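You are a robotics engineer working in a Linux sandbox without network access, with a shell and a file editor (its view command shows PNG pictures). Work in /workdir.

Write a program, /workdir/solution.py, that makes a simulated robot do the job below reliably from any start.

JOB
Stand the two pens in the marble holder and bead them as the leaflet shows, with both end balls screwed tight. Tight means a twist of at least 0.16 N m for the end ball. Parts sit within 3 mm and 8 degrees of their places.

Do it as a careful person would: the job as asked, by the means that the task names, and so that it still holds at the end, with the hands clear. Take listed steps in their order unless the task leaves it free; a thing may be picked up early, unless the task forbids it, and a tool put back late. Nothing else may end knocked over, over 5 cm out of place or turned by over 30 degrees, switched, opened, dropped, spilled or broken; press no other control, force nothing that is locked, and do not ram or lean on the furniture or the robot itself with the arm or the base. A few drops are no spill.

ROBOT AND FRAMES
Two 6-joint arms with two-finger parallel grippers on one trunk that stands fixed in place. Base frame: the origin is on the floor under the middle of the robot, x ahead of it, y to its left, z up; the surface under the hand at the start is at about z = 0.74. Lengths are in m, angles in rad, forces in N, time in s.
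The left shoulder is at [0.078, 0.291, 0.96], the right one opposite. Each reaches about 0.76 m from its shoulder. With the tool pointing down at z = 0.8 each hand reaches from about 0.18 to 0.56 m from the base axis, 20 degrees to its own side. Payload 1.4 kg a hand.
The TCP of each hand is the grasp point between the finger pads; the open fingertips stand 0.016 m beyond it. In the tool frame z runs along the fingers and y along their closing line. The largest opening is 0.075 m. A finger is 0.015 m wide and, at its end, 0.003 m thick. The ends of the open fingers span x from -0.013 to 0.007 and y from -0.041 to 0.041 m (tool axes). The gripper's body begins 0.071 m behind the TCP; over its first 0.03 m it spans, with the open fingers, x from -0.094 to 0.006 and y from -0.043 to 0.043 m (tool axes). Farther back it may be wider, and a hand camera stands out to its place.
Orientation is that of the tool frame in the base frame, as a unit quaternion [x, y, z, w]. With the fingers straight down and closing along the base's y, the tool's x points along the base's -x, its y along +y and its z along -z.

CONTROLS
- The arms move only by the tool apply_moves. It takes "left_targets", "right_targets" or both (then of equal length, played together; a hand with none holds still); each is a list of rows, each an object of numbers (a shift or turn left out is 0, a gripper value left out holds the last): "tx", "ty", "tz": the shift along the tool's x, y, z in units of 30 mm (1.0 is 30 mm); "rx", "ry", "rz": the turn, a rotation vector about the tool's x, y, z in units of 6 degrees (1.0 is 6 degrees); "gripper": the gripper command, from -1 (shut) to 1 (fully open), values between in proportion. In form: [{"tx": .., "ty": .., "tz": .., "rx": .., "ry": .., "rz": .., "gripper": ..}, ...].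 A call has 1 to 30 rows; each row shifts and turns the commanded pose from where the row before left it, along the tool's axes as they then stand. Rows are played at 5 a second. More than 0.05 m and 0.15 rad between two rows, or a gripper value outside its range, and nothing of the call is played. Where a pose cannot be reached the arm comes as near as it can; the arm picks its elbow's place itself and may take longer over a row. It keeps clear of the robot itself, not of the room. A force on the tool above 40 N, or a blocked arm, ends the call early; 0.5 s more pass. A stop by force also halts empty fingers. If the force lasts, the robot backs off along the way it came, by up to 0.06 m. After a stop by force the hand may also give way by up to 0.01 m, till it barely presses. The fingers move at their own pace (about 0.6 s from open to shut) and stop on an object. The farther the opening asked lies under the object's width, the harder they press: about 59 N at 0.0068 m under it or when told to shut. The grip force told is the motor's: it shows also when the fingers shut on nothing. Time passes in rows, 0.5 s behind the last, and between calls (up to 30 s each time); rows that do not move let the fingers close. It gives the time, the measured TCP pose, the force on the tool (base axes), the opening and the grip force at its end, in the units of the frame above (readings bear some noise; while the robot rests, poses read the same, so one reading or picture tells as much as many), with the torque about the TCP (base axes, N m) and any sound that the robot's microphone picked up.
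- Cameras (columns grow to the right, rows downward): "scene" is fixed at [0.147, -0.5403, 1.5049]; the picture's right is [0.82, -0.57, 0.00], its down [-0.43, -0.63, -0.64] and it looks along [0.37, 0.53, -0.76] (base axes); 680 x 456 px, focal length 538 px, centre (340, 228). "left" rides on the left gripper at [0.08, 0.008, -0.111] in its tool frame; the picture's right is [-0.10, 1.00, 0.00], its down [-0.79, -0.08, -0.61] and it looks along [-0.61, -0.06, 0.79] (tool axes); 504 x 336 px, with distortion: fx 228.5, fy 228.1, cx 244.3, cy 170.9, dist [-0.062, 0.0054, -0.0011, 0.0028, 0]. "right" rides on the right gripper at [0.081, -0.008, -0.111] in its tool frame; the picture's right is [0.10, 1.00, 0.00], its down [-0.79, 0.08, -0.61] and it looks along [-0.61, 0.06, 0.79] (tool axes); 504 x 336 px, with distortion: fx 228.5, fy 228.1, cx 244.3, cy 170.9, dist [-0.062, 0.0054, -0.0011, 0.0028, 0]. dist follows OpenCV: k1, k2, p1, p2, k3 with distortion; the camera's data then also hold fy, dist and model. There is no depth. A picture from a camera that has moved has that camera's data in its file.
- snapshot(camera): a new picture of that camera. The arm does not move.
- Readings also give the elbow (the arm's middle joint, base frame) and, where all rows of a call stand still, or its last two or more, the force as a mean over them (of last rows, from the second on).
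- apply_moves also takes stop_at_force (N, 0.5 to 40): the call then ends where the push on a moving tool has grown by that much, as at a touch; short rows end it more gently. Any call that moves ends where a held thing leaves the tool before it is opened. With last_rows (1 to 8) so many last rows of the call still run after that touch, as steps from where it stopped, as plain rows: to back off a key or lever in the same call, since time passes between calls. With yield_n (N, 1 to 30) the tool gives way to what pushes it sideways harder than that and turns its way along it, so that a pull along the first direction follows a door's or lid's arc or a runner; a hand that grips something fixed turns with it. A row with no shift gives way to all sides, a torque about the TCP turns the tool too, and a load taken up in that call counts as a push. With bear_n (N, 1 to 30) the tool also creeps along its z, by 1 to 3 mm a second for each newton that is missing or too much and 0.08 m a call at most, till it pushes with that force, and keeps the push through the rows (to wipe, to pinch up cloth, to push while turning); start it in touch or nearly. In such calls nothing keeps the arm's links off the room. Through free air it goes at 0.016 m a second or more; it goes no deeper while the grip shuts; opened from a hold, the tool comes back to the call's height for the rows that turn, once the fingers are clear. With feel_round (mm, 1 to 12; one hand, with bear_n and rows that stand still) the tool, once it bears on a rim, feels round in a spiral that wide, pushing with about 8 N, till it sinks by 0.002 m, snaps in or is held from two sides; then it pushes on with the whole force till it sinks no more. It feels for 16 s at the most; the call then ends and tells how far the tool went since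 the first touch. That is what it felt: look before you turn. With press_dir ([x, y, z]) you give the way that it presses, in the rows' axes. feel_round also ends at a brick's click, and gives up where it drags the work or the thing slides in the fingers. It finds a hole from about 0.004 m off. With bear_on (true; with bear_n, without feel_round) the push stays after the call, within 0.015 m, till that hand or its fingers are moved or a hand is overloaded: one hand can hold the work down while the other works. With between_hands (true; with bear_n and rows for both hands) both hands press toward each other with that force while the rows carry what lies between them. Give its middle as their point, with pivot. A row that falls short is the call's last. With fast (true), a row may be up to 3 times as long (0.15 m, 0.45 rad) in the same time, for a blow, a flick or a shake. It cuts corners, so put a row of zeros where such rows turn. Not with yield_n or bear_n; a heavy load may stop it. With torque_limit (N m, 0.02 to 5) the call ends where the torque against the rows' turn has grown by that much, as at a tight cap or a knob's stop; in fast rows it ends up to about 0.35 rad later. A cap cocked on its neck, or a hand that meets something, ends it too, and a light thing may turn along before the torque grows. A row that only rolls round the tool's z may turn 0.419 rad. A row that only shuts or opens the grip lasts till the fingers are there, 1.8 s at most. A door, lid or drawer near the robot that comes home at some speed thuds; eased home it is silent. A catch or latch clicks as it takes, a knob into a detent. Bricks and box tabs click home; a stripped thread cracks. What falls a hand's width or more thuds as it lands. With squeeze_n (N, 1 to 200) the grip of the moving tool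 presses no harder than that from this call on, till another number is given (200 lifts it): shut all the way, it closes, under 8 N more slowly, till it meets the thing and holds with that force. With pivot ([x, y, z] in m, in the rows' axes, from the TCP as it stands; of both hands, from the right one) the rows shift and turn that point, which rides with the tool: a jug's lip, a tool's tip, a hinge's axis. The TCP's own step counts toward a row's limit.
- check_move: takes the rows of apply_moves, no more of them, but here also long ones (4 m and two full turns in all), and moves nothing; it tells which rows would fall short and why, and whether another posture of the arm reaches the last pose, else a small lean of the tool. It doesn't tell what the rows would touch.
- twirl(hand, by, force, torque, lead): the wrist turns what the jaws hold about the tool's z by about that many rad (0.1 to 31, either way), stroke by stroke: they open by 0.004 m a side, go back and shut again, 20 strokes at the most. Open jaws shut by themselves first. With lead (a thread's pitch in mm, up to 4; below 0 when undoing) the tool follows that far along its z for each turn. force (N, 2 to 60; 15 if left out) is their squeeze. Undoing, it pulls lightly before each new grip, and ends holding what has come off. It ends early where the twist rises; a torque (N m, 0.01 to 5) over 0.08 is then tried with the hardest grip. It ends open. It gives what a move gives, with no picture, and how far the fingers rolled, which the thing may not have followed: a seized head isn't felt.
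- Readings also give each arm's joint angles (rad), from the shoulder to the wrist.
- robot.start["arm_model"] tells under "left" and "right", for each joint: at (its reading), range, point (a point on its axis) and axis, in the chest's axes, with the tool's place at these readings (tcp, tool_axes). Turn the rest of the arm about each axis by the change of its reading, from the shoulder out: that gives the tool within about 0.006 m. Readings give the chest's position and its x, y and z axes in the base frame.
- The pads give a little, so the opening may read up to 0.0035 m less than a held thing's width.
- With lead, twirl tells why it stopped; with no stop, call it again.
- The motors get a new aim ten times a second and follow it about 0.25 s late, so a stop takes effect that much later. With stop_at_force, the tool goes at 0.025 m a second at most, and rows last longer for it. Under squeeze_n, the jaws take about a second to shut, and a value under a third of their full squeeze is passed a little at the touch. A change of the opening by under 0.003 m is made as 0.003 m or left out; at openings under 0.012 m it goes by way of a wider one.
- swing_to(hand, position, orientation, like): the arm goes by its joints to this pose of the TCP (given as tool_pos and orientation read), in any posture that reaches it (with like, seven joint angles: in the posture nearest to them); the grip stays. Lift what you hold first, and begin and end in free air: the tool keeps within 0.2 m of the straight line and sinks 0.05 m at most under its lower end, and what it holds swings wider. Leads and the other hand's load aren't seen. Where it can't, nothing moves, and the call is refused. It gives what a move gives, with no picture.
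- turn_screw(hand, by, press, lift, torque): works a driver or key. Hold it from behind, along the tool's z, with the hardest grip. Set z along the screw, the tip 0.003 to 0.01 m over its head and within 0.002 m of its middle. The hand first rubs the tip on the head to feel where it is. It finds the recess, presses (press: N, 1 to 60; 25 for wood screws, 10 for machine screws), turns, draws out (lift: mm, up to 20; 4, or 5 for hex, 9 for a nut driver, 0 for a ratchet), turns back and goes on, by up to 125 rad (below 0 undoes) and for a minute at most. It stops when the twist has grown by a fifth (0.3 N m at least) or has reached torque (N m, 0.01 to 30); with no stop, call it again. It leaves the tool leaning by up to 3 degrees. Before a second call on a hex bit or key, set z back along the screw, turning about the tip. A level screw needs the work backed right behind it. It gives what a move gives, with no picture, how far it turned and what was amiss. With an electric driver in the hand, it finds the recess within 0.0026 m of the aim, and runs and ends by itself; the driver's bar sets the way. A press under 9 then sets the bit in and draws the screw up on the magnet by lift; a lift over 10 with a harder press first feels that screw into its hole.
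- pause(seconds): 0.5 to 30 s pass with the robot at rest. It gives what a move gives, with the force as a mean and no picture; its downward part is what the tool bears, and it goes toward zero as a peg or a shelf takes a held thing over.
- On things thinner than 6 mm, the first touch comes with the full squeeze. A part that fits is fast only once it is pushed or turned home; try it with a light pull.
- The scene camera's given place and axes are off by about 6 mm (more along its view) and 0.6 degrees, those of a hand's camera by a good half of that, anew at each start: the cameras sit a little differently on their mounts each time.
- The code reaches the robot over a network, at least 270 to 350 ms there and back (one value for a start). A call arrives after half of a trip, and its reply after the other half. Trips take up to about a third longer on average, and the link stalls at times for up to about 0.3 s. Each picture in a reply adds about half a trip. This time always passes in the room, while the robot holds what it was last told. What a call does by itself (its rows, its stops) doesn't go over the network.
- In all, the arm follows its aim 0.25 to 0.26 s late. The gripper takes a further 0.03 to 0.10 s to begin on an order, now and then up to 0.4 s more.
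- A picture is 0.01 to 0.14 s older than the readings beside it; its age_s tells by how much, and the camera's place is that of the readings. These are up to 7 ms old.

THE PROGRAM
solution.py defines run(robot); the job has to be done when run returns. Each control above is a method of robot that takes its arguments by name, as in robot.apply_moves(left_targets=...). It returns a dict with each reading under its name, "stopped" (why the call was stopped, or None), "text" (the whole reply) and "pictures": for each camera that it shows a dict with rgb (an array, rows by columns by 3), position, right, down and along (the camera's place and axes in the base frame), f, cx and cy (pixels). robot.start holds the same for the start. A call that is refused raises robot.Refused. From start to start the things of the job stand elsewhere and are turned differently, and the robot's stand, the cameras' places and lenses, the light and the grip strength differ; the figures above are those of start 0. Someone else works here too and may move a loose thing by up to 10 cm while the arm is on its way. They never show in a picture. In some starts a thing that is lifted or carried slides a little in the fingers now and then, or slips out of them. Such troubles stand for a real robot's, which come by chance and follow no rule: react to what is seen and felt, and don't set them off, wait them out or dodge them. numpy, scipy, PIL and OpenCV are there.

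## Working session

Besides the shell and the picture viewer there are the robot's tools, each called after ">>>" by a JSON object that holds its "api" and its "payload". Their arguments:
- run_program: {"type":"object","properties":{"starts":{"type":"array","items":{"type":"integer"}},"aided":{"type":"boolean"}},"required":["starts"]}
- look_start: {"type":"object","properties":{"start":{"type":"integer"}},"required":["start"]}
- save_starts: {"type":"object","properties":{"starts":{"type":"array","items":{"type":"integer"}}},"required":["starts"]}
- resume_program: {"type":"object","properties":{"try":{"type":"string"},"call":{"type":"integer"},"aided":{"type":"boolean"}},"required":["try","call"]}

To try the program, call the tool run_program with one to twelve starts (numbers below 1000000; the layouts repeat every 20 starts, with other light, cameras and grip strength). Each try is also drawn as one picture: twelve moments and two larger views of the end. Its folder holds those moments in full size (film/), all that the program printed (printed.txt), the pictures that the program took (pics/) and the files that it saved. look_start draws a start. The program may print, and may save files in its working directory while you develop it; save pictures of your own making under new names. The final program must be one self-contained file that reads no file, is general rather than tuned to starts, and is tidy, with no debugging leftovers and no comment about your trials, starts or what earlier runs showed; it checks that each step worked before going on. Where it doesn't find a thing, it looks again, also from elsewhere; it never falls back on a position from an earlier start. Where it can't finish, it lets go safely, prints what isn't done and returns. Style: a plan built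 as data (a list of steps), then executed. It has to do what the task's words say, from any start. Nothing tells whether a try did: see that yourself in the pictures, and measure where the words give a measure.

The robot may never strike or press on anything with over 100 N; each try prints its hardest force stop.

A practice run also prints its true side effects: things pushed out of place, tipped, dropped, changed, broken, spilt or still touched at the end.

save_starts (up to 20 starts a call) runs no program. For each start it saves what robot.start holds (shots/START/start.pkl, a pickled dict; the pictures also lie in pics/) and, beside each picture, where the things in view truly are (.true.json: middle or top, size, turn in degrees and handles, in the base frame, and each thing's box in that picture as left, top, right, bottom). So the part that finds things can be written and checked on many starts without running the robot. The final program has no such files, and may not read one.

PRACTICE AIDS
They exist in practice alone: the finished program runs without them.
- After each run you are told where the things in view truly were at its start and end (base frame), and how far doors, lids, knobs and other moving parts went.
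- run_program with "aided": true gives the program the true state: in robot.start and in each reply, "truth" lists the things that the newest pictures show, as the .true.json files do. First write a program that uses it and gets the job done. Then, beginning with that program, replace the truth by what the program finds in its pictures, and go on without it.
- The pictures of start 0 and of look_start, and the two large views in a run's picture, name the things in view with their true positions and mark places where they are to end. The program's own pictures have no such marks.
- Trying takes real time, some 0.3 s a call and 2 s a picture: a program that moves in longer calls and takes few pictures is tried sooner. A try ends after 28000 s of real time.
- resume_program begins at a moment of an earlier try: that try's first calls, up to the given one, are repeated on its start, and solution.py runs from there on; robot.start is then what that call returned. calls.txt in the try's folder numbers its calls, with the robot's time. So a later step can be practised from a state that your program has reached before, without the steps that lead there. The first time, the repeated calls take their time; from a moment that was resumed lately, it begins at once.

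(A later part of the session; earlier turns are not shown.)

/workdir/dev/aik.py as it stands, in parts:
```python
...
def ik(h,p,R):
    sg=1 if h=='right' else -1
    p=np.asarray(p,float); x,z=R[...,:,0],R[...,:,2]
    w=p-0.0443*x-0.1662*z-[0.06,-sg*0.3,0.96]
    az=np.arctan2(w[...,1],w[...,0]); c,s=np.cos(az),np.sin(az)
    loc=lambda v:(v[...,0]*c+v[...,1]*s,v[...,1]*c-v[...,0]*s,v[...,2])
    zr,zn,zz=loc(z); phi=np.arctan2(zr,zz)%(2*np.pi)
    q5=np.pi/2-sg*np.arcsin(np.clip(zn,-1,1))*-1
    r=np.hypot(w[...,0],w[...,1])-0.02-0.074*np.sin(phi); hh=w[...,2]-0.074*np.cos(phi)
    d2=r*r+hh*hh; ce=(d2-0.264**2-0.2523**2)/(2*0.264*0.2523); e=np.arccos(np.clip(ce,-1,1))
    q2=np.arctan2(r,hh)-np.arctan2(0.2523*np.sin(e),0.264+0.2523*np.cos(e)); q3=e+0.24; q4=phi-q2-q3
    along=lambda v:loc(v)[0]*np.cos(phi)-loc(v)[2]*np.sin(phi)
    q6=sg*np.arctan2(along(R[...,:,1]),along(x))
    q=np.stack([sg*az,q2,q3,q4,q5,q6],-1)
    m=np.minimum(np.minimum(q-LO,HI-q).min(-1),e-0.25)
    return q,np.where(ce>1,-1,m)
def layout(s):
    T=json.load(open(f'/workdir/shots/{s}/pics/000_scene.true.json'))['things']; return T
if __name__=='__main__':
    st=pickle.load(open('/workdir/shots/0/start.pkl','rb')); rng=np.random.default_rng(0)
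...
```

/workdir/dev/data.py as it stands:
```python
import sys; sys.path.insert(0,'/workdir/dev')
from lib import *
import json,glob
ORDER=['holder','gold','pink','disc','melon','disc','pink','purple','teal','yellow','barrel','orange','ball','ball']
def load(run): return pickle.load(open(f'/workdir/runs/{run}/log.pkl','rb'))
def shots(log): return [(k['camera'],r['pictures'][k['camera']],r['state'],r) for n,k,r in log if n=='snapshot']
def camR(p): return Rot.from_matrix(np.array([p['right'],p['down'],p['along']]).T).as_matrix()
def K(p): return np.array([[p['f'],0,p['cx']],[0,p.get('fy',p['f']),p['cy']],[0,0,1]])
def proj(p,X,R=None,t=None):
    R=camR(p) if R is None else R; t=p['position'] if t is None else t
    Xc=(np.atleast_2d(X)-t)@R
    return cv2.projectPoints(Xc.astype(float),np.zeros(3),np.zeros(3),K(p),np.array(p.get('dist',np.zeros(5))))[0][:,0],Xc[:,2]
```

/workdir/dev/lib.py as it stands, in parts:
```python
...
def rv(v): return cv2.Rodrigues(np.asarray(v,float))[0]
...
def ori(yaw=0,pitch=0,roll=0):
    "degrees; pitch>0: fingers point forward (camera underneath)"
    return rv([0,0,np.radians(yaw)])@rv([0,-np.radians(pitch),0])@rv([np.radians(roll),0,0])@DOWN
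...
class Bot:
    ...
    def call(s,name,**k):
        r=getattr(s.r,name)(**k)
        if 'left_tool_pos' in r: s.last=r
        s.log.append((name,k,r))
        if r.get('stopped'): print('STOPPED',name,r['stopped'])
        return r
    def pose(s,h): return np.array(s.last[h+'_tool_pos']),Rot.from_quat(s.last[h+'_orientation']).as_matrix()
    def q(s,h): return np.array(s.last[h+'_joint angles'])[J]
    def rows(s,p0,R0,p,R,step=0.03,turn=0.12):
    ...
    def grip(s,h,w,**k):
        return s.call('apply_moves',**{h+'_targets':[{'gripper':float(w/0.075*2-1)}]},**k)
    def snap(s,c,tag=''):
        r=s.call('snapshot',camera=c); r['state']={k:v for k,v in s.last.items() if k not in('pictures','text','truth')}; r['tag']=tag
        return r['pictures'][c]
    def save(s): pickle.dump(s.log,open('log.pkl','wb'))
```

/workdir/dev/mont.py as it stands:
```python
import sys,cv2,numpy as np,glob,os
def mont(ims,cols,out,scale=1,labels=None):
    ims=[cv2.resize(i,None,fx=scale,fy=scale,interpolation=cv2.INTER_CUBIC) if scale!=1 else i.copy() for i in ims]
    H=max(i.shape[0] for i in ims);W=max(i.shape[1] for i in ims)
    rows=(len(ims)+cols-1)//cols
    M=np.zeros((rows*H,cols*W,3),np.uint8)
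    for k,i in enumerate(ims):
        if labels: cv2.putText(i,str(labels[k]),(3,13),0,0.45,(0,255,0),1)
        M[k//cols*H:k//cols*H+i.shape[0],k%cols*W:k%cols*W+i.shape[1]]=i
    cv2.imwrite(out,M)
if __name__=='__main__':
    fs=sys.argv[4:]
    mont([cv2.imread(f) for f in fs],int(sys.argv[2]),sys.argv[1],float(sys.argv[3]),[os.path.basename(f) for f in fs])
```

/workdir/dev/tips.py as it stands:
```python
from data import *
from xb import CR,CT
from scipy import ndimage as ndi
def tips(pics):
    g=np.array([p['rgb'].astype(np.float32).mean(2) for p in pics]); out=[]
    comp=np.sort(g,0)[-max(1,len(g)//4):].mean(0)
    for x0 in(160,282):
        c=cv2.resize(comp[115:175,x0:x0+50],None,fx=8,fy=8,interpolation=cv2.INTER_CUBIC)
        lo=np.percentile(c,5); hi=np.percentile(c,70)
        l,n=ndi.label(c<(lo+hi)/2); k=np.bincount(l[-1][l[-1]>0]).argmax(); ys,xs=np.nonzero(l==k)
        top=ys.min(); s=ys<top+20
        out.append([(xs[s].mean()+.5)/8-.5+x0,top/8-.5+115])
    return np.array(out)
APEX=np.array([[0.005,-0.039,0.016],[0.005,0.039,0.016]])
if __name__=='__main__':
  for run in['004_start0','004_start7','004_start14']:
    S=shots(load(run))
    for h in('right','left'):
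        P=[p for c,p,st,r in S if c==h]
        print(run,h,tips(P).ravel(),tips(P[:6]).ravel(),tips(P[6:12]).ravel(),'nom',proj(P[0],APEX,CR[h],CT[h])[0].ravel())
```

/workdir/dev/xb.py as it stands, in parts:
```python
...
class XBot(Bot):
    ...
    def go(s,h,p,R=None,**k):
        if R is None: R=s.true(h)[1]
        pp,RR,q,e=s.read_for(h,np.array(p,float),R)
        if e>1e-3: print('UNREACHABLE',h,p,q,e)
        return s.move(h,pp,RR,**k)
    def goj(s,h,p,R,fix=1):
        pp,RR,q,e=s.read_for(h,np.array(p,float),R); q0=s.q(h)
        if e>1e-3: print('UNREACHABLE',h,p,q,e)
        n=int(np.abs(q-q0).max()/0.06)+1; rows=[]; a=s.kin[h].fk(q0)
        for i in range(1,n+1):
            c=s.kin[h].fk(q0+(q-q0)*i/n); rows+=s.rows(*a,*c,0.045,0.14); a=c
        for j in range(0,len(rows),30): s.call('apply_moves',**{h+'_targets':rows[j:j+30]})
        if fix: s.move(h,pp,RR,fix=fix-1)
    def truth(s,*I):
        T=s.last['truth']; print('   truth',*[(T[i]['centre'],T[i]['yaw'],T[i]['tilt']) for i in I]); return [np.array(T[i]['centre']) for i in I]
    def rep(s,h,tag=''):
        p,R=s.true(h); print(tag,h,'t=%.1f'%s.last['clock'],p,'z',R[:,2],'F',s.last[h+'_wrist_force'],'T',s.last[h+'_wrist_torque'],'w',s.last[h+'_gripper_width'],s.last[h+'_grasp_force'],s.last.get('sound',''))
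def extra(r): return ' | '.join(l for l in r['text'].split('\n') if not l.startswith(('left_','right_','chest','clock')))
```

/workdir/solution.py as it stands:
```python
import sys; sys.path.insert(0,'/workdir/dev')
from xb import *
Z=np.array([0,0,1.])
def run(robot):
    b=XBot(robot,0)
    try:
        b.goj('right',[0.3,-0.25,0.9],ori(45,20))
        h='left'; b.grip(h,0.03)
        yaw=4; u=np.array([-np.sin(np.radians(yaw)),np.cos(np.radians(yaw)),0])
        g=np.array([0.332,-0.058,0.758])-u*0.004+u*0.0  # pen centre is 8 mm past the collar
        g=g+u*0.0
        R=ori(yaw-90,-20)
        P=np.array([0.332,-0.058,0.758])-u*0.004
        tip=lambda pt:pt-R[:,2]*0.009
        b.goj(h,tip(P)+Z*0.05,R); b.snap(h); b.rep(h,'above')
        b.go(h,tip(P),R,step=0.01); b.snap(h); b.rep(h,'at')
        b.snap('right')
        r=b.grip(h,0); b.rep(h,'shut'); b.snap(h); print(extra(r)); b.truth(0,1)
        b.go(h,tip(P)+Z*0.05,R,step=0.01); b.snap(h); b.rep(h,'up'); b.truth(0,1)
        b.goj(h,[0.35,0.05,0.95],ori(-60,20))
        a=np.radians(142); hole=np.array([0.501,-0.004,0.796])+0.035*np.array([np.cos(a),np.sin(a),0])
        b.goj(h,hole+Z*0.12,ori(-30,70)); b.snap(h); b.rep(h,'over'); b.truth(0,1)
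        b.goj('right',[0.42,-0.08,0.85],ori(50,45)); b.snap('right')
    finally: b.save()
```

```bash
cd /workdir/dev; sed -i 's/q5=np.pi\/2-sg\*np.arcsin(np.clip(zn,-1,1))\*-1/q5=np.pi\/2-sg*np.arcsin(np.clip(zn,-1,1))/; s/q6=sg\*np.arctan2(along(R\[...,:,1\]),along(x))/q6=sg*np.arctan2(-along(R[...,:,1]),along(x))/' aik.py; python3 aik.py
cat > t7.py <<'EOF'
from aik import *
Z=np.array([0,0,1.])
def penR(u,b,roll,fam):
    # fam +1: camera on the tip side
    x=fam*(np.cos(b)*u+np.sin(b)*Z); z=np.sin(b)*u-np.cos(b)*Z
    return rv(u*roll)@np.array([x,np.cross(z,x),z]).T
for s in range(20):
    T=layout(s); H=np.array(T[0]['centre']); line=f'{s:2d} H r={np.hypot(H[0]-.06,H[1]-.3):.2f},{np.hypot(H[0]-.06,H[1]+.3):.2f} '
    for i in(1,7):
        c=np.array(T[i]['centre']); y=np.radians((T[i]['yaw']+90)%180-90); u=np.array([-np.sin(y),np.cos(y),0])
        for h in('left','right'):
          for fam in(1,-1):
            best=None
            for b in range(-30,46,5):
                ok=[]
                for roll in range(-30,31,5):
                    R=penR(u,np.radians(b),np.radians(roll),fam)
                    if min(ik(h,c-R[:,2]*0.009+Z*d,R)[1] for d in(0,0.04))>0.08: ok.append(abs(roll))
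                if ok and min(ok)<=15: best=b
            line+=f" {h[0]}{'AB'[fam<0]}:{best if best is not None else '--':>3}"
        line+=' |'
    print(line)
EOF
python3 t7.py
```

```text
left [-0.0009  0.0007 -0.0012  0.0004 -0.0008 -0.0005]
left [-0.0002  0.0007 -0.0002 -0.0006  0.0001 -0.0001]
left [-0.0008  0.0008 -0.0007 -0.0002 -0.0004 -0.0007]
right [-0.0006  0.0005 -0.0013  0.0006 -0.0005 -0.0005]
right [-0.0008  0.0004 -0.0002 -0.0005  0.0005 -0.0007]
right [-0.0004  0.0008 -0.001   0.0002 -0.0001 -0.0005]
 0 H r=0.54,0.53  lA: 15 lB: -- rA: 45 rB: 45 | lA: 10 lB: -- rA: 45 rB: 45 |
 1 H r=0.48,0.50  lA: 40 lB: -- rA: -- rB: 45 | lA: 40 lB:-25 rA: -- rB: 45 |
 2 H r=0.49,0.48  lA: 35 lB: -- rA: -- rB: 45 | lA: 35 lB: -- rA: -- rB: 45 |
 3 H r=0.60,0.54  lA: 15 lB: -- rA: 45 rB: 45 | lA:  5 lB: -- rA: 45 rB: 45 |
 4 H r=0.55,0.54  lA: 40 lB:-25 rA: -- rB: 45 | lA: 40 lB:-10 rA: -- rB: 45 |
 5 H r=0.72,0.44  lA: 40 lB: -5 rA: -- rB: 45 | lA: 35 lB:  5 rA: -- rB: 45 |
 6 H r=0.60,0.60  lA: 20 lB: -- rA: 45 rB: 45 | lA: 15 lB: -- rA: 45 rB: 45 |
 7 H r=0.60,0.54  lA: 25 lB: -- rA: -- rB: 45 | lA: 25 lB: -- rA: -- rB: 45 |
 8 H r=0.57,0.63  lA: 45 lB: 35 rA: -- rB: 45 | lA: 45 lB: 35 rA: -- rB: 45 |
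 9 H r=0.41,0.47  lA: 30 lB: -- rA: -- rB: 45 | lA: 25 lB: -- rA: -- rB: 45 |
10 H r=0.49,0.47  lA: 25 lB: -- rA: -- rB: 45 | lA: 25 lB: -- rA: -- rB: 45 |
11 H r=0.56,0.55  lA: 25 lB: -- rA: -- rB: 45 | lA: 25 lB: -- rA: -- rB: 45 |
12 H r=0.52,0.44  lA: 20 lB: -- rA: -- rB: 45 | lA: 20 lB: -- rA: -- rB: 45 |
13 H r=0.46,0.54  lA: 40 lB: -- rA: -- rB: 45 | lA: 35 lB: -- rA: -- rB: 45 |
14 H r=0.48,0.58  lA: 40 lB: -- rA: -- rB: 45 | lA: 35 lB:-20 rA: -- rB: 45 |
15 H r=0.40,0.53  lA: 40 lB: -- rA: -- rB: 45 | lA: 40 lB: -- rA: -- rB: 45 |
16 H r=0.58,0.61  lA: 30 lB:-20 rA: -- rB: 45 | lA: 25 lB: -5 rA: -- rB: 45 |
17 H r=0.56,0.49  lA: 20 lB: -- rA: -- rB: 45 | lA: 15 lB: -- rA: -- rB: 45 |
18 H r=0.57,0.51  lA: 30 lB:-25 rA: -- rB: 45 | lA: 20 lB:-15 rA: -- rB: 45 |
19 H r=0.66,0.60  lA:  0 lB: -- rA: 45 rB: 45 | lA:-10 lB: -- rA: 45 rB: 45 |
```

```bash
cd /workdir/dev; cat > t8.py <<'EOF'
from aik import *
Z=np.array([0,0,1.])
def spans(ok,ang):
    out=[];a=None
    for k,v in zip(ang,ok):
        if v and a is None: a=k
        if not v and a is not None: out.append(f'{a}..{k-5}'); a=None
    if a is not None: out.append(f'{a}..{ang[-1]}')
    return ','.join(out) or '--'
ang=list(range(-180,180,5))
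if __name__=='__main__':
  for s in range(20):
    T=layout(s); H=np.array(T[0]['centre']); a=np.radians(T[0]['yaw']); line=f'{s:2d} '
    for sg in(1,-1):
        hole=H+sg*0.035*np.array([np.cos(a),np.sin(a),0]); hole[2]=0
        for b in(40,30):
            ok=[min(ik('right',hole+Z*z,ori(y+180,-(90-b)))[1] for z in(0.84,0.90))>0.06 for y in ang]
            line+=f' B{b}: {spans(ok,ang):22s}'
        line+='|'
    print(line)
  print('orbit ranges (heading of the fingers), z=0.915')
  for r in(0.40,0.45,0.5,0.55,0.6,0.65,0.7):
    line=f'r={r} '
    for pitch in(0,15,30,45,60,75):
        ok=[ik('right',[0.06+r,-0.3,0.915],ori(y,pitch))[1]>0.06 for y in ang]; line+=f' p{pitch}: {spans(ok,ang):18s}'
    print(line)
EOF
python3 t8.py
```

```text
 0  B40: -40..-20,95..115       B30: -40..-25,100..115     | B40: -40..-30,90..100       B30: -40..-30,95..100      |
 1  B40: -35..-20,100..115      B30: -35..-20,105..115     | B40: -45..-20,95..120       B30: -45..-25,95..115      |
 2  B40: -50..-25,90..115       B30: -45..-25,95..110      | B40: -40..-15,100..120      B30: -40..-20,100..120     |
 3  B40: -50..-30,85..105       B30: -50..-35,90..105      | B40: -40..-35,85..90        B30: -40..-40,90..90       |
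 4  B40: -35..-30,90..95        B30: -35..-30,95..100      | B40: -45..-25,95..115       B30: -40..-25,95..110      |
 5  B40: -80..-55,60..85        B30: -80..-60,60..80       | B40: -80..-50,65..95        B30: -75..-50,65..90       |
 6  B40: -35..-35,90..90        B30: -40..-35,90..90       | B40: --                     B30: 95..95                |
 7  B40: -50..-30,90..105       B30: -50..-30,90..105      | B40: -40..-35,85..90        B30: -40..-40,90..90       |
 8  B40: --                     B30: --                    | B40: --                     B30: --                    |
 9  B40: -45..-15,100..130      B30: -40..-15,100..125     | B40: -30..-10,110..130      B30: -30..-10,110..130     |
10  B40: -45..-25,95..115       B30: -45..-25,95..115      | B40: -50..-15,95..125       B30: -45..-20,95..125      |
11  B40: -45..-30,90..100       B30: -45..-35,90..100      | B40: -35..-25,95..105       B30: -35..-30,100..105     |
12  B40: -55..-30,85..115       B30: -55..-30,85..110      | B40: -50..-20,95..125       B30: -45..-20,95..120      |
13  B40: -30..-15,105..125      B30: -30..-15,105..120     | B40: -25..-20,100..110      B30: -30..-20,105..110     |
14  B40: -25..-25,100..100      B30: -25..-25,100..105     | B40: -20..-15,105..110      B30: -20..-20,110..110     |
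15  B40: -25..-5,110..130       B30: -25..-10,115..130     | B40: -25..-15,105..115      B30: -25..-15,110..115     |
16  B40: -30..-30,90..90        B30: -35..-35,95..95       | B40: --                     B30: --                    |
17  B40: -55..-35,85..105       B30: -55..-35,85..105      | B40: -45..-25,90..110       B30: -45..-30,95..110      |
18  B40: -55..-35,85..105       B30: -55..-35,85..100      | B40: -45..-25,90..110       B30: -45..-30,95..105      |
19  B40: -45..-40,85..90        B30: -45..-40,85..90       | B40: --                     B30: --                    |
orbit ranges (heading of the fingers), z=0.915
r=0.4  p0: -120..120          p15: -110..110          p30: -105..105          p45: -90..90            p60: -85..85            p75: -75..75           
r=0.45  p0: -115..-50,50..115  p15: -110..110          p30: -90..90            p45: -85..85            p60: -80..80            p75: -75..75           
r=0.5  p0: --                 p15: -55..55            p30: -75..75            p45: -80..80            p60: -75..75            p75: -75..75           
r=0.55  p0: --                 p15: --                 p30: -45..45            p45: -60..60            p60: -70..70            p75: -70..70           
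r=0.6  p0: --                 p15: --                 p30: --                 p45: -40..40            p60: -55..55            p75: -65..65           
r=0.65  p0: --                 p15: --                 p30: --                 p45: --                 p60: -40..40            p75: -55..55           
r=0.7  p0: --                 p15: --                 p30: --                 p45: --                 p60: -10..10            p75: -40..40           
```

```bash
cd /workdir; cp runs/004_start0/solution.py solution.py; cp solution.py dev/sweep.py
```

```text
(no output)
```

>>> {"api": "run_program", "payload": {"starts": [15], "aided": true}}

```text
start 15: the program ran to its end; ended at 108 s after 67 calls; force stops 0; side effects: none; picture: runs/007_start15/film.png
truly, at the start (base frame, m): marble pen holder middle [0.409, 0.103, 0.768], turned 165.0 degrees; beadable pen middle [0.243, 0.059, 0.758], turned -179.0 degrees; round bead middle [0.329, -0.202, 0.748], turned -45.0 degrees; disc bead middle [0.365, 0.272, 0.759], turned -99.0 degrees; melon bead middle [0.203, -0.068, 0.748], turned -79.0 degrees; disc bead middle [0.291, -0.079, 0.759], turned -88.0 degrees; round bead middle [0.202, 0.044, 0.748], turned 85.0 degrees; beadable pen middle [0.297, 0.059, 0.758], turned 1.0 degrees; round bead middle [0.22, 0.3, 0.748], turned 94.0 degrees; hexagon bead middle [0.393, -0.219, 0.748], turned -14.0 degrees; barrel bead middle [0.404, 0.259, 0.758], turned 148.0 degrees; hexagon bead middle [0.338, 0.024, 0.748], turned 165.0 degrees; end ball middle [0.243, 0.169, 0.749], turned -10.0 degrees; end ball middle [0.435, -0.042, 0.749], turned 151.0 degrees; spare bead middle [0.297, 0.226, 0.763], turned -99.0 degrees; pen rest middle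 [0.27, 0.088, 0.747], turned -90.0 degrees
truly, at the end (base frame, m): marble pen holder middle [0.409, 0.103, 0.768], turned 165.0 degrees; beadable pen middle [0.243, 0.059, 0.758], turned -179.0 degrees; round bead middle [0.329, -0.202, 0.748], turned -45.0 degrees; disc bead middle [0.365, 0.272, 0.759], turned -99.0 degrees; melon bead middle [0.203, -0.068, 0.748], turned -79.0 degrees; disc bead middle [0.291, -0.079, 0.759], turned -88.0 degrees; round bead middle [0.202, 0.044, 0.748], turned 85.0 degrees; beadable pen middle [0.297, 0.059, 0.758], turned 1.0 degrees; round bead middle [0.22, 0.3, 0.748], turned 94.0 degrees; hexagon bead middle [0.393, -0.219, 0.748], turned -14.0 degrees; barrel bead middle [0.404, 0.259, 0.758], turned 148.0 degrees; hexagon bead middle [0.338, 0.024, 0.748], turned 165.0 degrees; end ball middle [0.243, 0.169, 0.749], turned -10.0 degrees; end ball middle [0.435, -0.042, 0.749], turned 151.0 degrees; letter tile middle [0.232, -0.44, 0.769], turned -90.0 degrees; letter tile middle [0.278, -0.44, 0.769], turned -90.0 degrees
```

```bash
cd /workdir/dev; R=$(basename $(ls -d ../runs/* | tail -1)); python3 gt.py $R >/dev/null; sed -i "s/^for run,s in .*/for run,s in [(r,int(r.split('start')[1])) for r in sys.argv[1:]]:/" cal0.py; python3 cal0.py $R
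```

```text
15 r 0.58 0.38 off[-0.7, -1.1, 0.7, 4.0, -1.5, 0.2] mr[-0.4, -0.4, -0.1] mt[-1.1, 1.5, 0.4] br[-0.4, -1.7, -0.1] bt[15.8, -0.5, -7.6] sag[0.0, 0.16, -0.06, 0.68, -0.22, -0.02] gain[0.2, -0.5, -0.1, -0.2, -1.8, -0.1]
15 l 0.53 0.34 off[0.1, 0.3, -1.3, 2.3, 0.4, -2.7] mr[-0.1, -0.0, -0.4] mt[-2.3, -6.9, -0.5] br[-0.4, -1.4, -0.0] bt[5.6, -1.0, -7.0] sag[0.0, 0.05, 0.11, 0.27, 0.19, -0.03] gain[-0.3, 0.3, 0.1, -0.6, -1.4, -0.0]
```

```bash
cd /workdir; cat > solution.py <<'EOF'
import sys; sys.path.insert(0,'/workdir/dev')
from xb import *
Z=np.array([0,0,1.])
def run(robot):
    b=XBot(robot,15)
    try:
        b.goj('right',[0.3,-0.2,0.9],ori(45,20))
        h='left'; b.grip(h,0.03)
        yaw=1; u=np.array([-np.sin(np.radians(yaw)),np.cos(np.radians(yaw)),0])
        R=ori(yaw-90,-25)
        P=np.array([0.297,0.059,0.758])-u*0.004
        tip=lambda pt:pt-R[:,2]*0.007
        b.goj(h,tip(P)+Z*0.05,R); b.snap(h); b.rep(h,'above')
        b.go(h,tip(P),R,step=0.01); b.snap(h); b.rep(h,'at')
        r=b.grip(h,0); b.rep(h,'shut'); b.snap(h); print(extra(r)); b.truth(0,7)
        b.go(h,tip(P)+Z*0.05,R,step=0.01); b.snap(h); b.rep(h,'up'); b.truth(0,7)
        b.goj(h,[0.3,0.1,0.95],ori(-60,20))
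        a=np.radians(165); hole=np.array([0.409,0.103,0.796])+0.035*np.array([np.cos(a),np.sin(a),0])
        R=ori(-40,65)
        b.goj(h,hole+Z*0.095-R[:,2]*0.007,R); b.snap(h); b.rep(h,'over'); b.truth(0,7)
        b.goj('right',[0.34,0.02,0.84],ori(65,30)); b.snap('right')
    finally: b.save()
EOF
```

```text
(no output)
```

>>> {"api": "run_program", "payload": {"starts": [15], "aided": true}}

```text
start 15: the program ran to its end; ended at 38 s after 22 calls; force stops 0; side effects: none; picture: runs/008_start15/film.png
truly, at the start (base frame, m): marble pen holder middle [0.409, 0.103, 0.768], turned 165.0 degrees; beadable pen middle [0.243, 0.059, 0.758], turned -179.0 degrees; round bead middle [0.329, -0.202, 0.748], turned -45.0 degrees; disc bead middle [0.365, 0.272, 0.759], turned -99.0 degrees; melon bead middle [0.203, -0.068, 0.748], turned -79.0 degrees; disc bead middle [0.291, -0.079, 0.759], turned -88.0 degrees; round bead middle [0.202, 0.044, 0.748], turned 85.0 degrees; beadable pen middle [0.297, 0.059, 0.758], turned 1.0 degrees; round bead middle [0.22, 0.3, 0.748], turned 94.0 degrees; hexagon bead middle [0.393, -0.219, 0.748], turned -14.0 degrees; barrel bead middle [0.404, 0.259, 0.758], turned 148.0 degrees; hexagon bead middle [0.338, 0.024, 0.748], turned 165.0 degrees; end ball middle [0.243, 0.169, 0.749], turned -10.0 degrees; end ball middle [0.435, -0.042, 0.749], turned 151.0 degrees; spare bead middle [0.297, 0.226, 0.763], turned -99.0 degrees; pen rest middle [0.27, 0.088, 0.747], turned -90.0 degrees
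truly, at the end (base frame, m): marble pen holder middle [0.409, 0.103, 0.768], turned 165.0 degrees; beadable pen middle [0.243, 0.059, 0.758], turned -179.0 degrees; round bead middle [0.329, -0.202, 0.748], turned -45.0 degrees; disc bead middle [0.365, 0.272, 0.759], turned -99.0 degrees; melon bead middle [0.203, -0.068, 0.748], turned -79.0 degrees; disc bead middle [0.291, -0.079, 0.759], turned -88.0 degrees; round bead middle [0.202, 0.044, 0.748], turned 85.0 degrees; beadable pen middle [0.297, 0.059, 0.758], turned 1.0 degrees; round bead middle [0.22, 0.3, 0.748], turned 94.0 degrees; hexagon bead middle [0.393, -0.219, 0.748], turned -14.0 degrees; barrel bead middle [0.404, 0.259, 0.758], turned 148.0 degrees; hexagon bead middle [0.338, 0.024, 0.748], turned 165.0 degrees; end ball middle [0.243, 0.169, 0.749], turned -10.0 degrees; end ball middle [0.435, -0.042, 0.749], turned 151.0 degrees; pen rest middle [0.27, 0.088, 0.747], turned -90.0 degrees; bead board middle [0.382, -0.104, 0.751], turned -88.0 degrees
above left t=12.8 [0.3035 0.0601 0.826 ] z [-0.0267  0.4008 -0.9158] F [-2.8, 3.8, 0.8] T [0.01, 0.05, 0.08] w 0.0296 0.1 
at left t=15.4 [0.3037 0.0601 0.826 ] z [-0.0264  0.4006 -0.9159] F [-1.4, 1.6, 0.4] T [0.05, -0.01, 0.02] w 0.0296 0.0 
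shut left t=17.2 [0.3035 0.0603 0.8259] z [-0.0264  0.4005 -0.9159] F [-0.1, -0.9, 0.5] T [0.04, 0.02, 0.06] w 0.0 38.4 
left joints allow a turn about the tool's z of: [0.0, -2.618]
   truth ([0.409, 0.103, 0.768], 165.0, 0) ([0.297, 0.059, 0.758], 1.0, 90)
up left t=19.9 [0.3035 0.0603 0.8258] z [-0.0264  0.4005 -0.9159] F [0.9, 0.3, 0.2] T [0.05, 0.01, -0.01] w 0.0 38.5 
   truth ([0.409, 0.103, 0.768], 165.0, 0) ([0.297, 0.059, 0.758], 1.0, 90)
over left t=32.9 [0.3707 0.1159 0.8946] z [ 0.697  -0.5819 -0.419 ] F [0.5, 0.1, -1.7] T [0.01, -0.02, 0.01] w 0.0 38.9 
   truth ([0.409, 0.103, 0.768], 165.0, 0) ([0.297, 0.059, 0.758], 1.0, 90)
```

```bash
cd /workdir; R=$(ls -d runs/* | tail -1); F=($(ls $R/pics/*.png)); python3 dev/mont.py tmp/a.png 3 1 ${F[@]:3:9}
```

```text
(no output)
```

View /workdir/tmp/a.png

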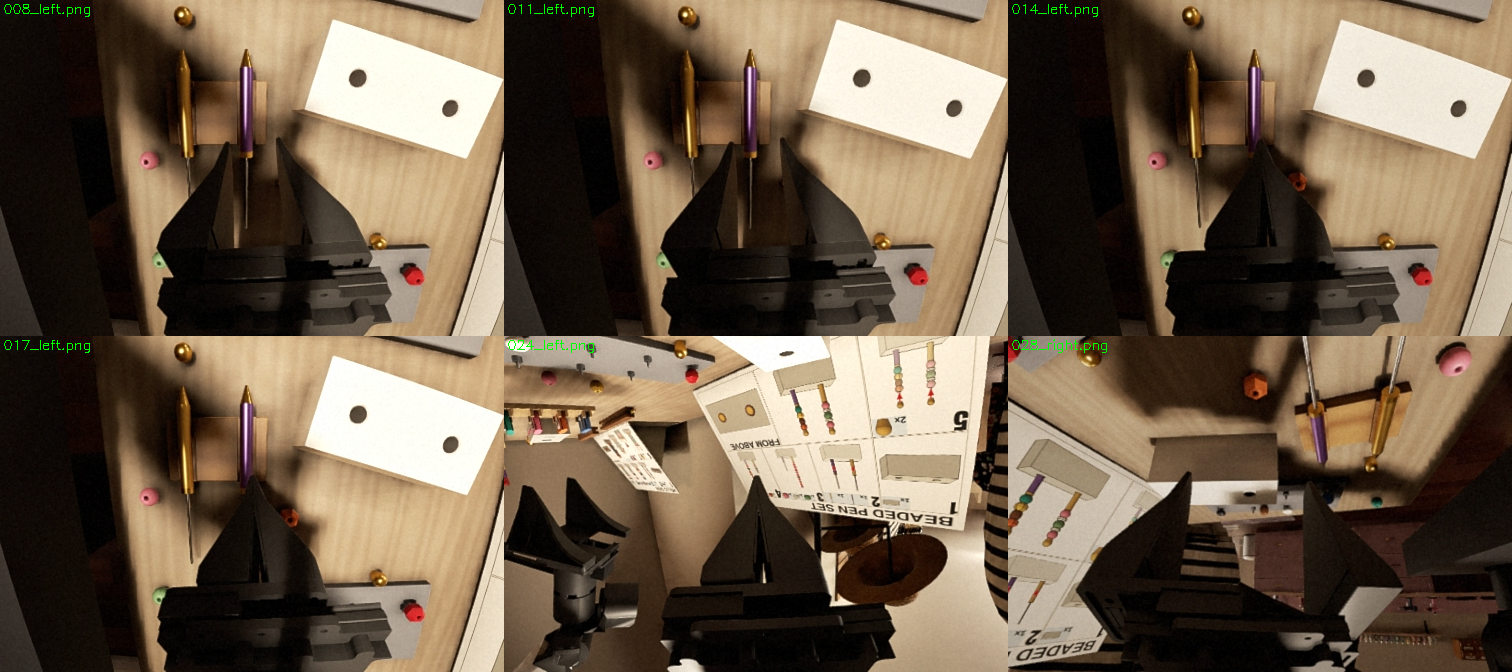

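```bash
cd /workdir/dev; cat > showlog.py <<'EOF'
from data import *
from xb import extra
import os
run=sys.argv[1] if len(sys.argv)>1 and sys.argv[1]!='-' else sorted(os.listdir('/workdir/runs'))[-1]
a,b=(int(sys.argv[2]),int(sys.argv[3])) if len(sys.argv)>3 else (0,9999)
for i,(n,k,r) in enumerate(load(run)):
    if n in('snapshot','start') or not a<=i<=b: continue
    h='left' if 'left_targets' in k or k.get('hand')=='left' else 'right'
    print(i,n,h,len(k.get(h+'_targets',[])),r.get('clock'),r.get(h+'_tool_pos'),np.array(r[h+'_joint angles'])[J] if h+'_joint angles' in r else '',extra(r)[:300])
EOF
python3 showlog.py - 0 14
```

```text
1 apply_moves right 21 4.9 [0.3024, -0.1929, 0.9062] [ 0.401 -0.176  2.288  0.654  1.452 -0.374] right joints allow a turn about the tool's z of: [2.618, -1.745]
2 apply_moves right 1 6.0 [0.303, -0.1918, 0.9058] [ 0.401 -0.176  2.29   0.649  1.445 -0.379] right joints allow a turn about the tool's z of: [2.618, -1.745]
3 apply_moves left 1 7.6 [0.3256, 0.2771, 1.0129] [0.079 0.15  1.532 1.456 1.58  0.079] left joints allow a turn about the tool's z of: [2.269, -2.094]
4 apply_moves left 16 11.6 [0.2967, 0.0579, 0.8253] [ 0.948  0.852  1.372  1.257  1.766 -0.445] left hand out of reach, approached as far as the arm can: row 16 (row 16: the arm would meet the other arm; short by 0.018 m and 0.087 rad) | left joints allow a turn about the tool's z of: [0.0, -2.618]
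5 apply_moves left 1 12.8 [0.2961, 0.0575, 0.8249] [ 0.949  0.853  1.374  1.253  1.768 -0.449] left hand out of reach, approached as far as the arm can: row 1 (row 1: the arm would meet the other arm; short by 0.015 m and 0.07 rad) | left joints allow a turn about the tool's z of: [0.0, -2.618]
7 apply_moves left 7 14.3 [0.2963, 0.0576, 0.8249] [ 0.949  0.852  1.374  1.253  1.768 -0.45 ] left hand out of reach, approached as far as the arm can: row 1 (row 1: the arm would meet the other arm; short by 0.008 m and 0.017 rad) | left joints allow a turn about the tool's z of: [0.0, -2.618]
8 apply_moves left 7 15.4 [0.2963, 0.0576, 0.8249] [ 0.949  0.853  1.374  1.253  1.768 -0.45 ] left hand out of reach, approached as far as the arm can: row 1 (row 1: the arm would meet the other arm; short by 0.009 m and 0.017 rad) | left joints allow a turn about the tool's z of: [0.0, -2.618]
10 apply_moves left 1 17.2 [0.2961, 0.0578, 0.8248] [ 0.949  0.853  1.375  1.253  1.766 -0.45 ] left joints allow a turn about the tool's z of: [0.0, -2.618]
12 apply_moves left 2 18.8 [0.2961, 0.0578, 0.8248] [ 0.949  0.853  1.375  1.253  1.766 -0.45 ] left hand out of reach, approached as far as the arm can: row 1 (row 1: the arm would meet the other arm; short by 0.008 m and 0.035 rad) | left joints allow a turn about the tool's z of: [0.0, -2.618]
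13 apply_moves left 2 19.9 [0.2961, 0.0578, 0.8247] [ 0.949  0.853  1.375  1.253  1.766 -0.45 ] left hand out of reach, approached as far as the arm can: row 1 (row 1: the arm would meet the other arm; short by 0.008 m and 0.035 rad) | left joints allow a turn about the tool's z of: [0.0, -2.618]
```

View /workdir/runs/008_start15/film.png

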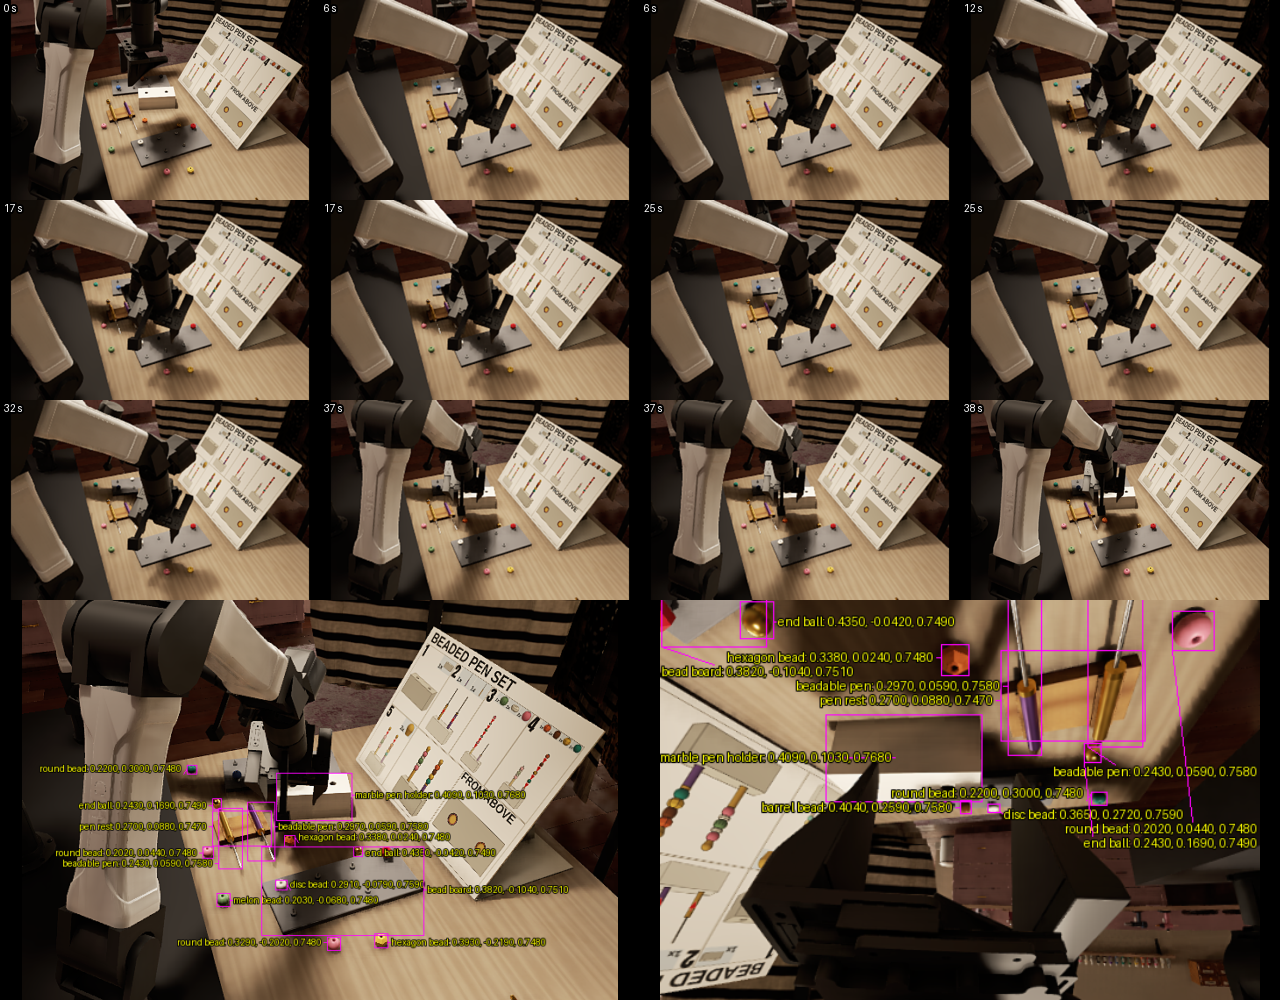

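```bash
cd /workdir; python3 - <<'EOF'
s=open('dev/lib.py').read()
s=s.replace("        if r.get('stopped'): print('STOPPED',name,r['stopped'])","        if r.get('stopped'): print('STOPPED',name,r['stopped'])\n        for l in r['text'].split('\\n'):\n            if name!='snapshot' and not l.startswith(('left_','right_','chest','clock','left joints','right joints')): print('   >>',l[:300])")
open('dev/lib.py','w').write(s)
s=open('solution.py').read()
s=s.replace("b.goj('right',[0.3,-0.2,0.9],ori(45,20))","b.goj('right',[0.3,-0.38,0.95],ori(0,20))").replace("; print(extra(r))","")
s=s.replace("b.goj('right',[0.34,0.02,0.84],ori(65,30))","b.goj('right',[0.36,-0.05,0.84],ori(75,35))")
open('solution.py','w').write(s)
EOF
```

```text
(no output)
```

>>> {"api": "run_program", "payload": {"starts": [15], "aided": true}}

```text
start 15: the program ran to its end; ended at 40 s after 22 calls; force stops 0; side effects: pn rest tipped; pn rest was pushed out of place; pn rest is still touched; picture: runs/009_start15/film.png
truly, at the start (base frame, m): marble pen holder middle [0.409, 0.103, 0.768], turned 165.0 degrees; beadable pen middle [0.243, 0.059, 0.758], turned -179.0 degrees; round bead middle [0.329, -0.202, 0.748], turned -45.0 degrees; disc bead middle [0.365, 0.272, 0.759], turned -99.0 degrees; melon bead middle [0.203, -0.068, 0.748], turned -79.0 degrees; disc bead middle [0.291, -0.079, 0.759], turned -88.0 degrees; round bead middle [0.202, 0.044, 0.748], turned 85.0 degrees; beadable pen middle [0.297, 0.059, 0.758], turned 1.0 degrees; round bead middle [0.22, 0.3, 0.748], turned 94.0 degrees; hexagon bead middle [0.393, -0.219, 0.748], turned -14.0 degrees; barrel bead middle [0.404, 0.259, 0.758], turned 148.0 degrees; hexagon bead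 middle [0.338, 0.024, 0.748], turned 165.0 degrees; end ball middle [0.243, 0.169, 0.749], turned -10.0 degrees; end ball middle [0.435, -0.042, 0.749], turned 151.0 degrees; spare bead middle [0.297, 0.226, 0.763], turned -99.0 degrees; pen rest middle [0.27, 0.088, 0.747], turned -90.0 degrees
truly, at the end (base frame, m): marble pen holder middle [0.444, 0.011, 0.768], turned 162.0 degrees; beadable pen middle [0.228, 0.14, 0.746], turned -165.0 degrees; round bead middle [0.329, -0.202, 0.748], turned -45.0 degrees; disc bead middle [0.365, 0.272, 0.759], turned -99.0 degrees; melon bead middle [0.203, -0.068, 0.748], turned -79.0 degrees; disc bead middle [0.291, -0.079, 0.759], turned -88.0 degrees; round bead middle [0.202, 0.044, 0.748], turned 85.0 degrees; beadable pen middle [0.267, 0.198, 0.746], turned 29.0 degrees; round bead middle [0.22, 0.3, 0.748], turned 94.0 degrees; hexagon bead middle [0.393, -0.219, 0.748], turned -14.0 degrees; barrel bead middle [0.404, 0.259, 0.758], turned 148.0 degrees; hexagon bead middle [0.338, 0.024, 0.748], turned 165.0 degrees; end ball middle [0.243, 0.169, 0.749], turned -10.0 degrees; end ball middle [0.435, -0.042, 0.749], turned 151.0 degrees; pen rest middle [0.368, 0.082, 0.862], turned 147.0 degrees; bead board middle [0.382, -0.104, 0.751], turned -88.0 degrees
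above left t=12.4 [0.2968 0.0518 0.8138] z [-0.0093  0.4235 -0.9058] F [1.0, -1.3, 0.4] T [0.01, 0.04, 0.0] w 0.0296 0.1 
at left t=15.9 [0.2976 0.0536 0.7659] z [-0.0034  0.4284 -0.9036] F [3.7, -5.5, 1.1] T [0.01, 0.0, 0.0] w 0.0296 0.0 
shut left t=17.8 [0.2976 0.0537 0.7655] z [-0.0049  0.4295 -0.9031] F [-1.3, 3.4, 3.1] T [-0.06, -0.03, 0.02] w 0.0154 50.1 
   truth ([0.444, 0.011, 0.768], 162.0, 0) ([0.296, 0.06, 0.758], 1.0, 90)
up left t=21.3 [0.297  0.0513 0.8142] z [-0.0103  0.4196 -0.9076] F [0.5, -0.8, -2.3] T [-0.04, 0.0, 0.01] w 0.0154 50.3 
   truth ([0.444, 0.011, 0.768], 162.0, 0) ([0.296, 0.058, 0.805], -3.0, 89)
   >> heard: thud
over left t=33.8 [0.37   0.116  0.8943] z [ 0.697  -0.58   -0.4217] F [3.0, -1.5, -2.2] T [0.03, 0.11, 0.01] w 0.0154 49.9 
   truth ([0.444, 0.011, 0.768], 162.0, 0) ([0.267, 0.198, 0.746], 29.0, 90)
```

```bash
cd /workdir; R=$(ls -d runs/* | tail -1); F=($(ls $R/pics/*.png)); python3 dev/mont.py tmp/a.png 3 1 ${F[@]:3:9}
```

```text
(no output)
```

View /workdir/tmp/a.png

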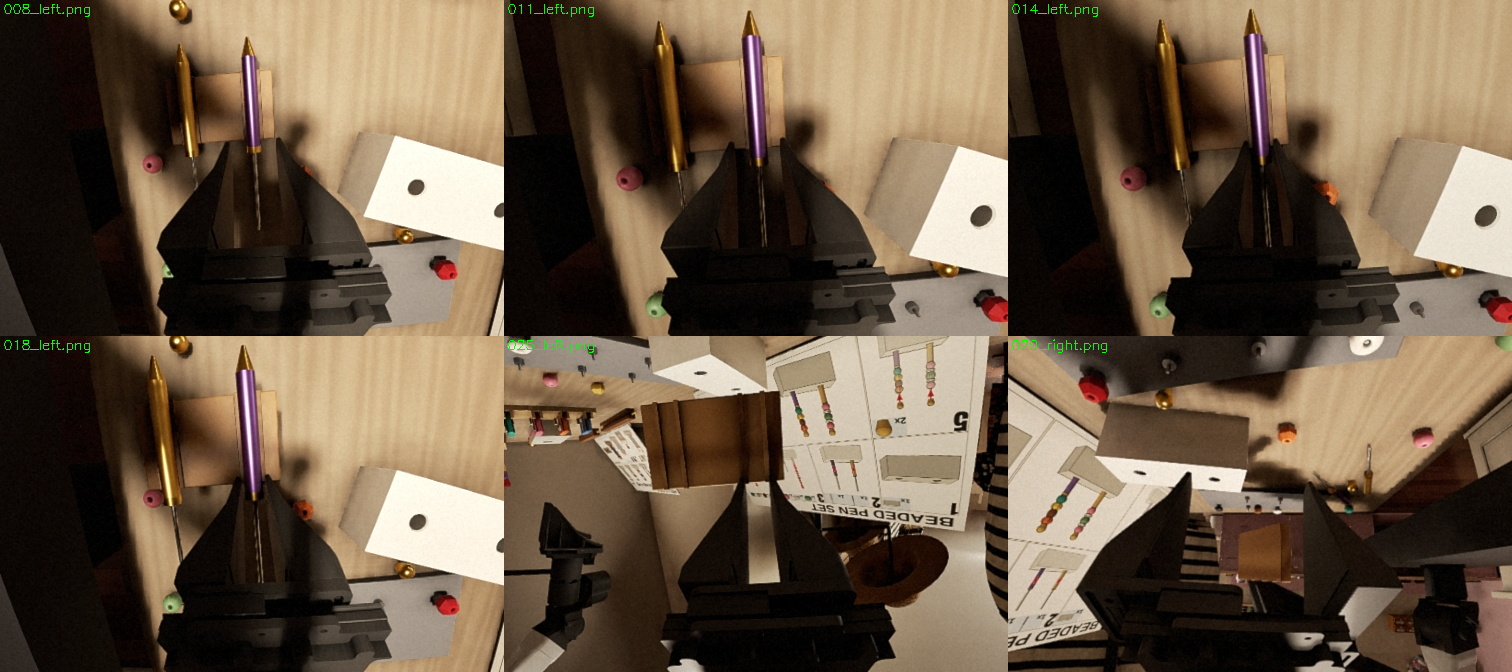

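```bash
cd /workdir; cat > solution.py <<'EOF'
import sys; sys.path.insert(0,'/workdir/dev')
from xb import *
Z=np.array([0,0,1.])
def run(robot):
    b=XBot(robot,15)
    try:
        b.goj('right',[0.3,-0.38,0.95],ori(0,20)); b.truth(0)
        h='left'; b.grip(h,0.025); b.truth(0)
        yaw=1; u=np.array([-np.sin(np.radians(yaw)),np.cos(np.radians(yaw)),0])
        R=ori(yaw-90,-15)
        P=np.array([0.297,0.059,0.758])-u*0.024
        tip=lambda pt:pt-R[:,2]*0.004
        b.goj(h,tip(P)+Z*0.05,R); b.rep(h,'above'); b.truth(0)
        b.go(h,tip(P),R,step=0.01); b.snap(h); b.rep(h,'at')
        r=b.grip(h,0); b.rep(h,'shut'); b.snap(h); b.truth(0,7)
        b.go(h,tip(P)+Z*0.05,R,step=0.01); b.snap(h); b.rep(h,'up'); H,_=b.truth(0,7)
        b.goj(h,[0.3,0.1,0.97],ori(-60,20))
        a=np.radians(b.last['truth'][0]['yaw']); hole=H+Z*0.028+0.035*np.array([np.cos(a),np.sin(a),0]); print('hole',hole)
        R=ori(-40,75)
        b.goj(h,hole+Z*0.115-R[:,2]*0.004,R); b.snap(h); b.rep(h,'over'); b.truth(0,7)
        b.goj('right',hole+[-0.04,-0.08,0.06],ori(60,25)); b.snap('right')
    finally: b.save()
EOF
```

```text
(no output)
```

>>> {"api": "run_program", "payload": {"starts": [15], "aided": true}}

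```text
start 15: the program ran to its end; ended at 43 s after 22 calls; force stops 0; side effects: pn pen1 is still touched; picture: runs/010_start15/film.png
truly, at the start (base frame, m): marble pen holder middle [0.409, 0.103, 0.768], turned 165.0 degrees; beadable pen middle [0.243, 0.059, 0.758], turned -179.0 degrees; round bead middle [0.329, -0.202, 0.748], turned -45.0 degrees; disc bead middle [0.365, 0.272, 0.759], turned -99.0 degrees; melon bead middle [0.203, -0.068, 0.748], turned -79.0 degrees; disc bead middle [0.291, -0.079, 0.759], turned -88.0 degrees; round bead middle [0.202, 0.044, 0.748], turned 85.0 degrees; beadable pen middle [0.297, 0.059, 0.758], turned 1.0 degrees; round bead middle [0.22, 0.3, 0.748], turned 94.0 degrees; hexagon bead middle [0.393, -0.219, 0.748], turned -14.0 degrees; barrel bead middle [0.404, 0.259, 0.758], turned 148.0 degrees; hexagon bead middle [0.338, 0.024, 0.748], turned 165.0 degrees; end ball middle [0.243, 0.169, 0.749], turned -10.0 degrees; end ball middle [0.435, -0.042, 0.749], turned 151.0 degrees; spare bead middle [0.297, 0.226, 0.763], turned -99.0 degrees; pen rest middle [0.27, 0.088, 0.747], turned -90.0 degrees
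truly, at the end (base frame, m): marble pen holder middle [0.409, 0.103, 0.768], turned 165.0 degrees; beadable pen middle [0.243, 0.059, 0.758], turned -180.0 degrees; round bead middle [0.329, -0.202, 0.748], turned -45.0 degrees; disc bead middle [0.365, 0.272, 0.759], turned -99.0 degrees; melon bead middle [0.203, -0.068, 0.748], turned -79.0 degrees; disc bead middle [0.291, -0.079, 0.759], turned -88.0 degrees; round bead middle [0.202, 0.044, 0.748], turned 85.0 degrees; beadable pen middle [0.374, 0.111, 0.894], turned -39.0 degrees; round bead middle [0.22, 0.3, 0.748], turned 94.0 degrees; hexagon bead middle [0.393, -0.219, 0.748], turned -14.0 degrees; barrel bead middle [0.404, 0.259, 0.758], turned 148.0 degrees; hexagon bead middle [0.338, 0.024, 0.748], turned 165.0 degrees; end ball middle [0.243, 0.169, 0.749], turned -10.0 degrees; end ball middle [0.435, -0.042, 0.749], turned 151.0 degrees; pen rest middle [0.27, 0.088, 0.747], turned -90.0 degrees; bead board middle [0.382, -0.104, 0.751], turned -88.0 degrees
   truth ([0.409, 0.103, 0.768], 165.0, 0)
   truth ([0.409, 0.103, 0.768], 165.0, 0)
above left t=12.4 [0.2979 0.0337 0.8112] z [-0.0066  0.2543 -0.9671] F [-1.6, 0.1, 1.5] T [0.04, 0.03, 0.05] w 0.025 0.0 
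   truth ([0.409, 0.103, 0.768], 165.0, 0)
at left t=15.3 [0.2981 0.0347 0.7605] z [-0.0018  0.2612 -0.9653] F [0.6, -2.2, -0.9] T [0.04, 0.06, 0.01] w 0.025 0.0 
shut left t=17.2 [0.2983 0.0349 0.7603] z [-0.0018  0.2611 -0.9653] F [0.3, -0.3, 0.5] T [0.0, 0.02, 0.01] w 0.0022 50.2 
   truth ([0.409, 0.103, 0.768], 165.0, 0) ([0.297, 0.059, 0.758], 40.0, 90)
up left t=20.8 [0.298  0.0333 0.8122] z [ 0.      0.2612 -0.9653] F [-2.6, 4.6, 0.4] T [-0.06, -0.04, -0.05] w 0.0022 49.6 
   truth ([0.409, 0.103, 0.768], 165.0, 0) ([0.297, 0.057, 0.809], 29.0, 90)
hole [0.3752 0.1121 0.796 ]
over left t=35.3 [0.372  0.1142 0.9127] z [ 0.7386 -0.6239 -0.2554] F [-0.7, -1.2, -2.0] T [0.0, -0.01, 0.02] w 0.0022 50.6 
   truth ([0.409, 0.103, 0.768], 165.0, 0) ([0.373, 0.111, 0.894], -40.0, 0)
```

```bash
cd /workdir; R=$(ls -d runs/* | tail -1); F=($(ls $R/pics/*.png)); python3 dev/mont.py tmp/a.png 3 1 ${F[@]:3:9}; tail -3 $R/calls.txt
```

```text
20 41.0 s apply_moves
21 42.1 s apply_moves
22 42.5 s snapshot
```

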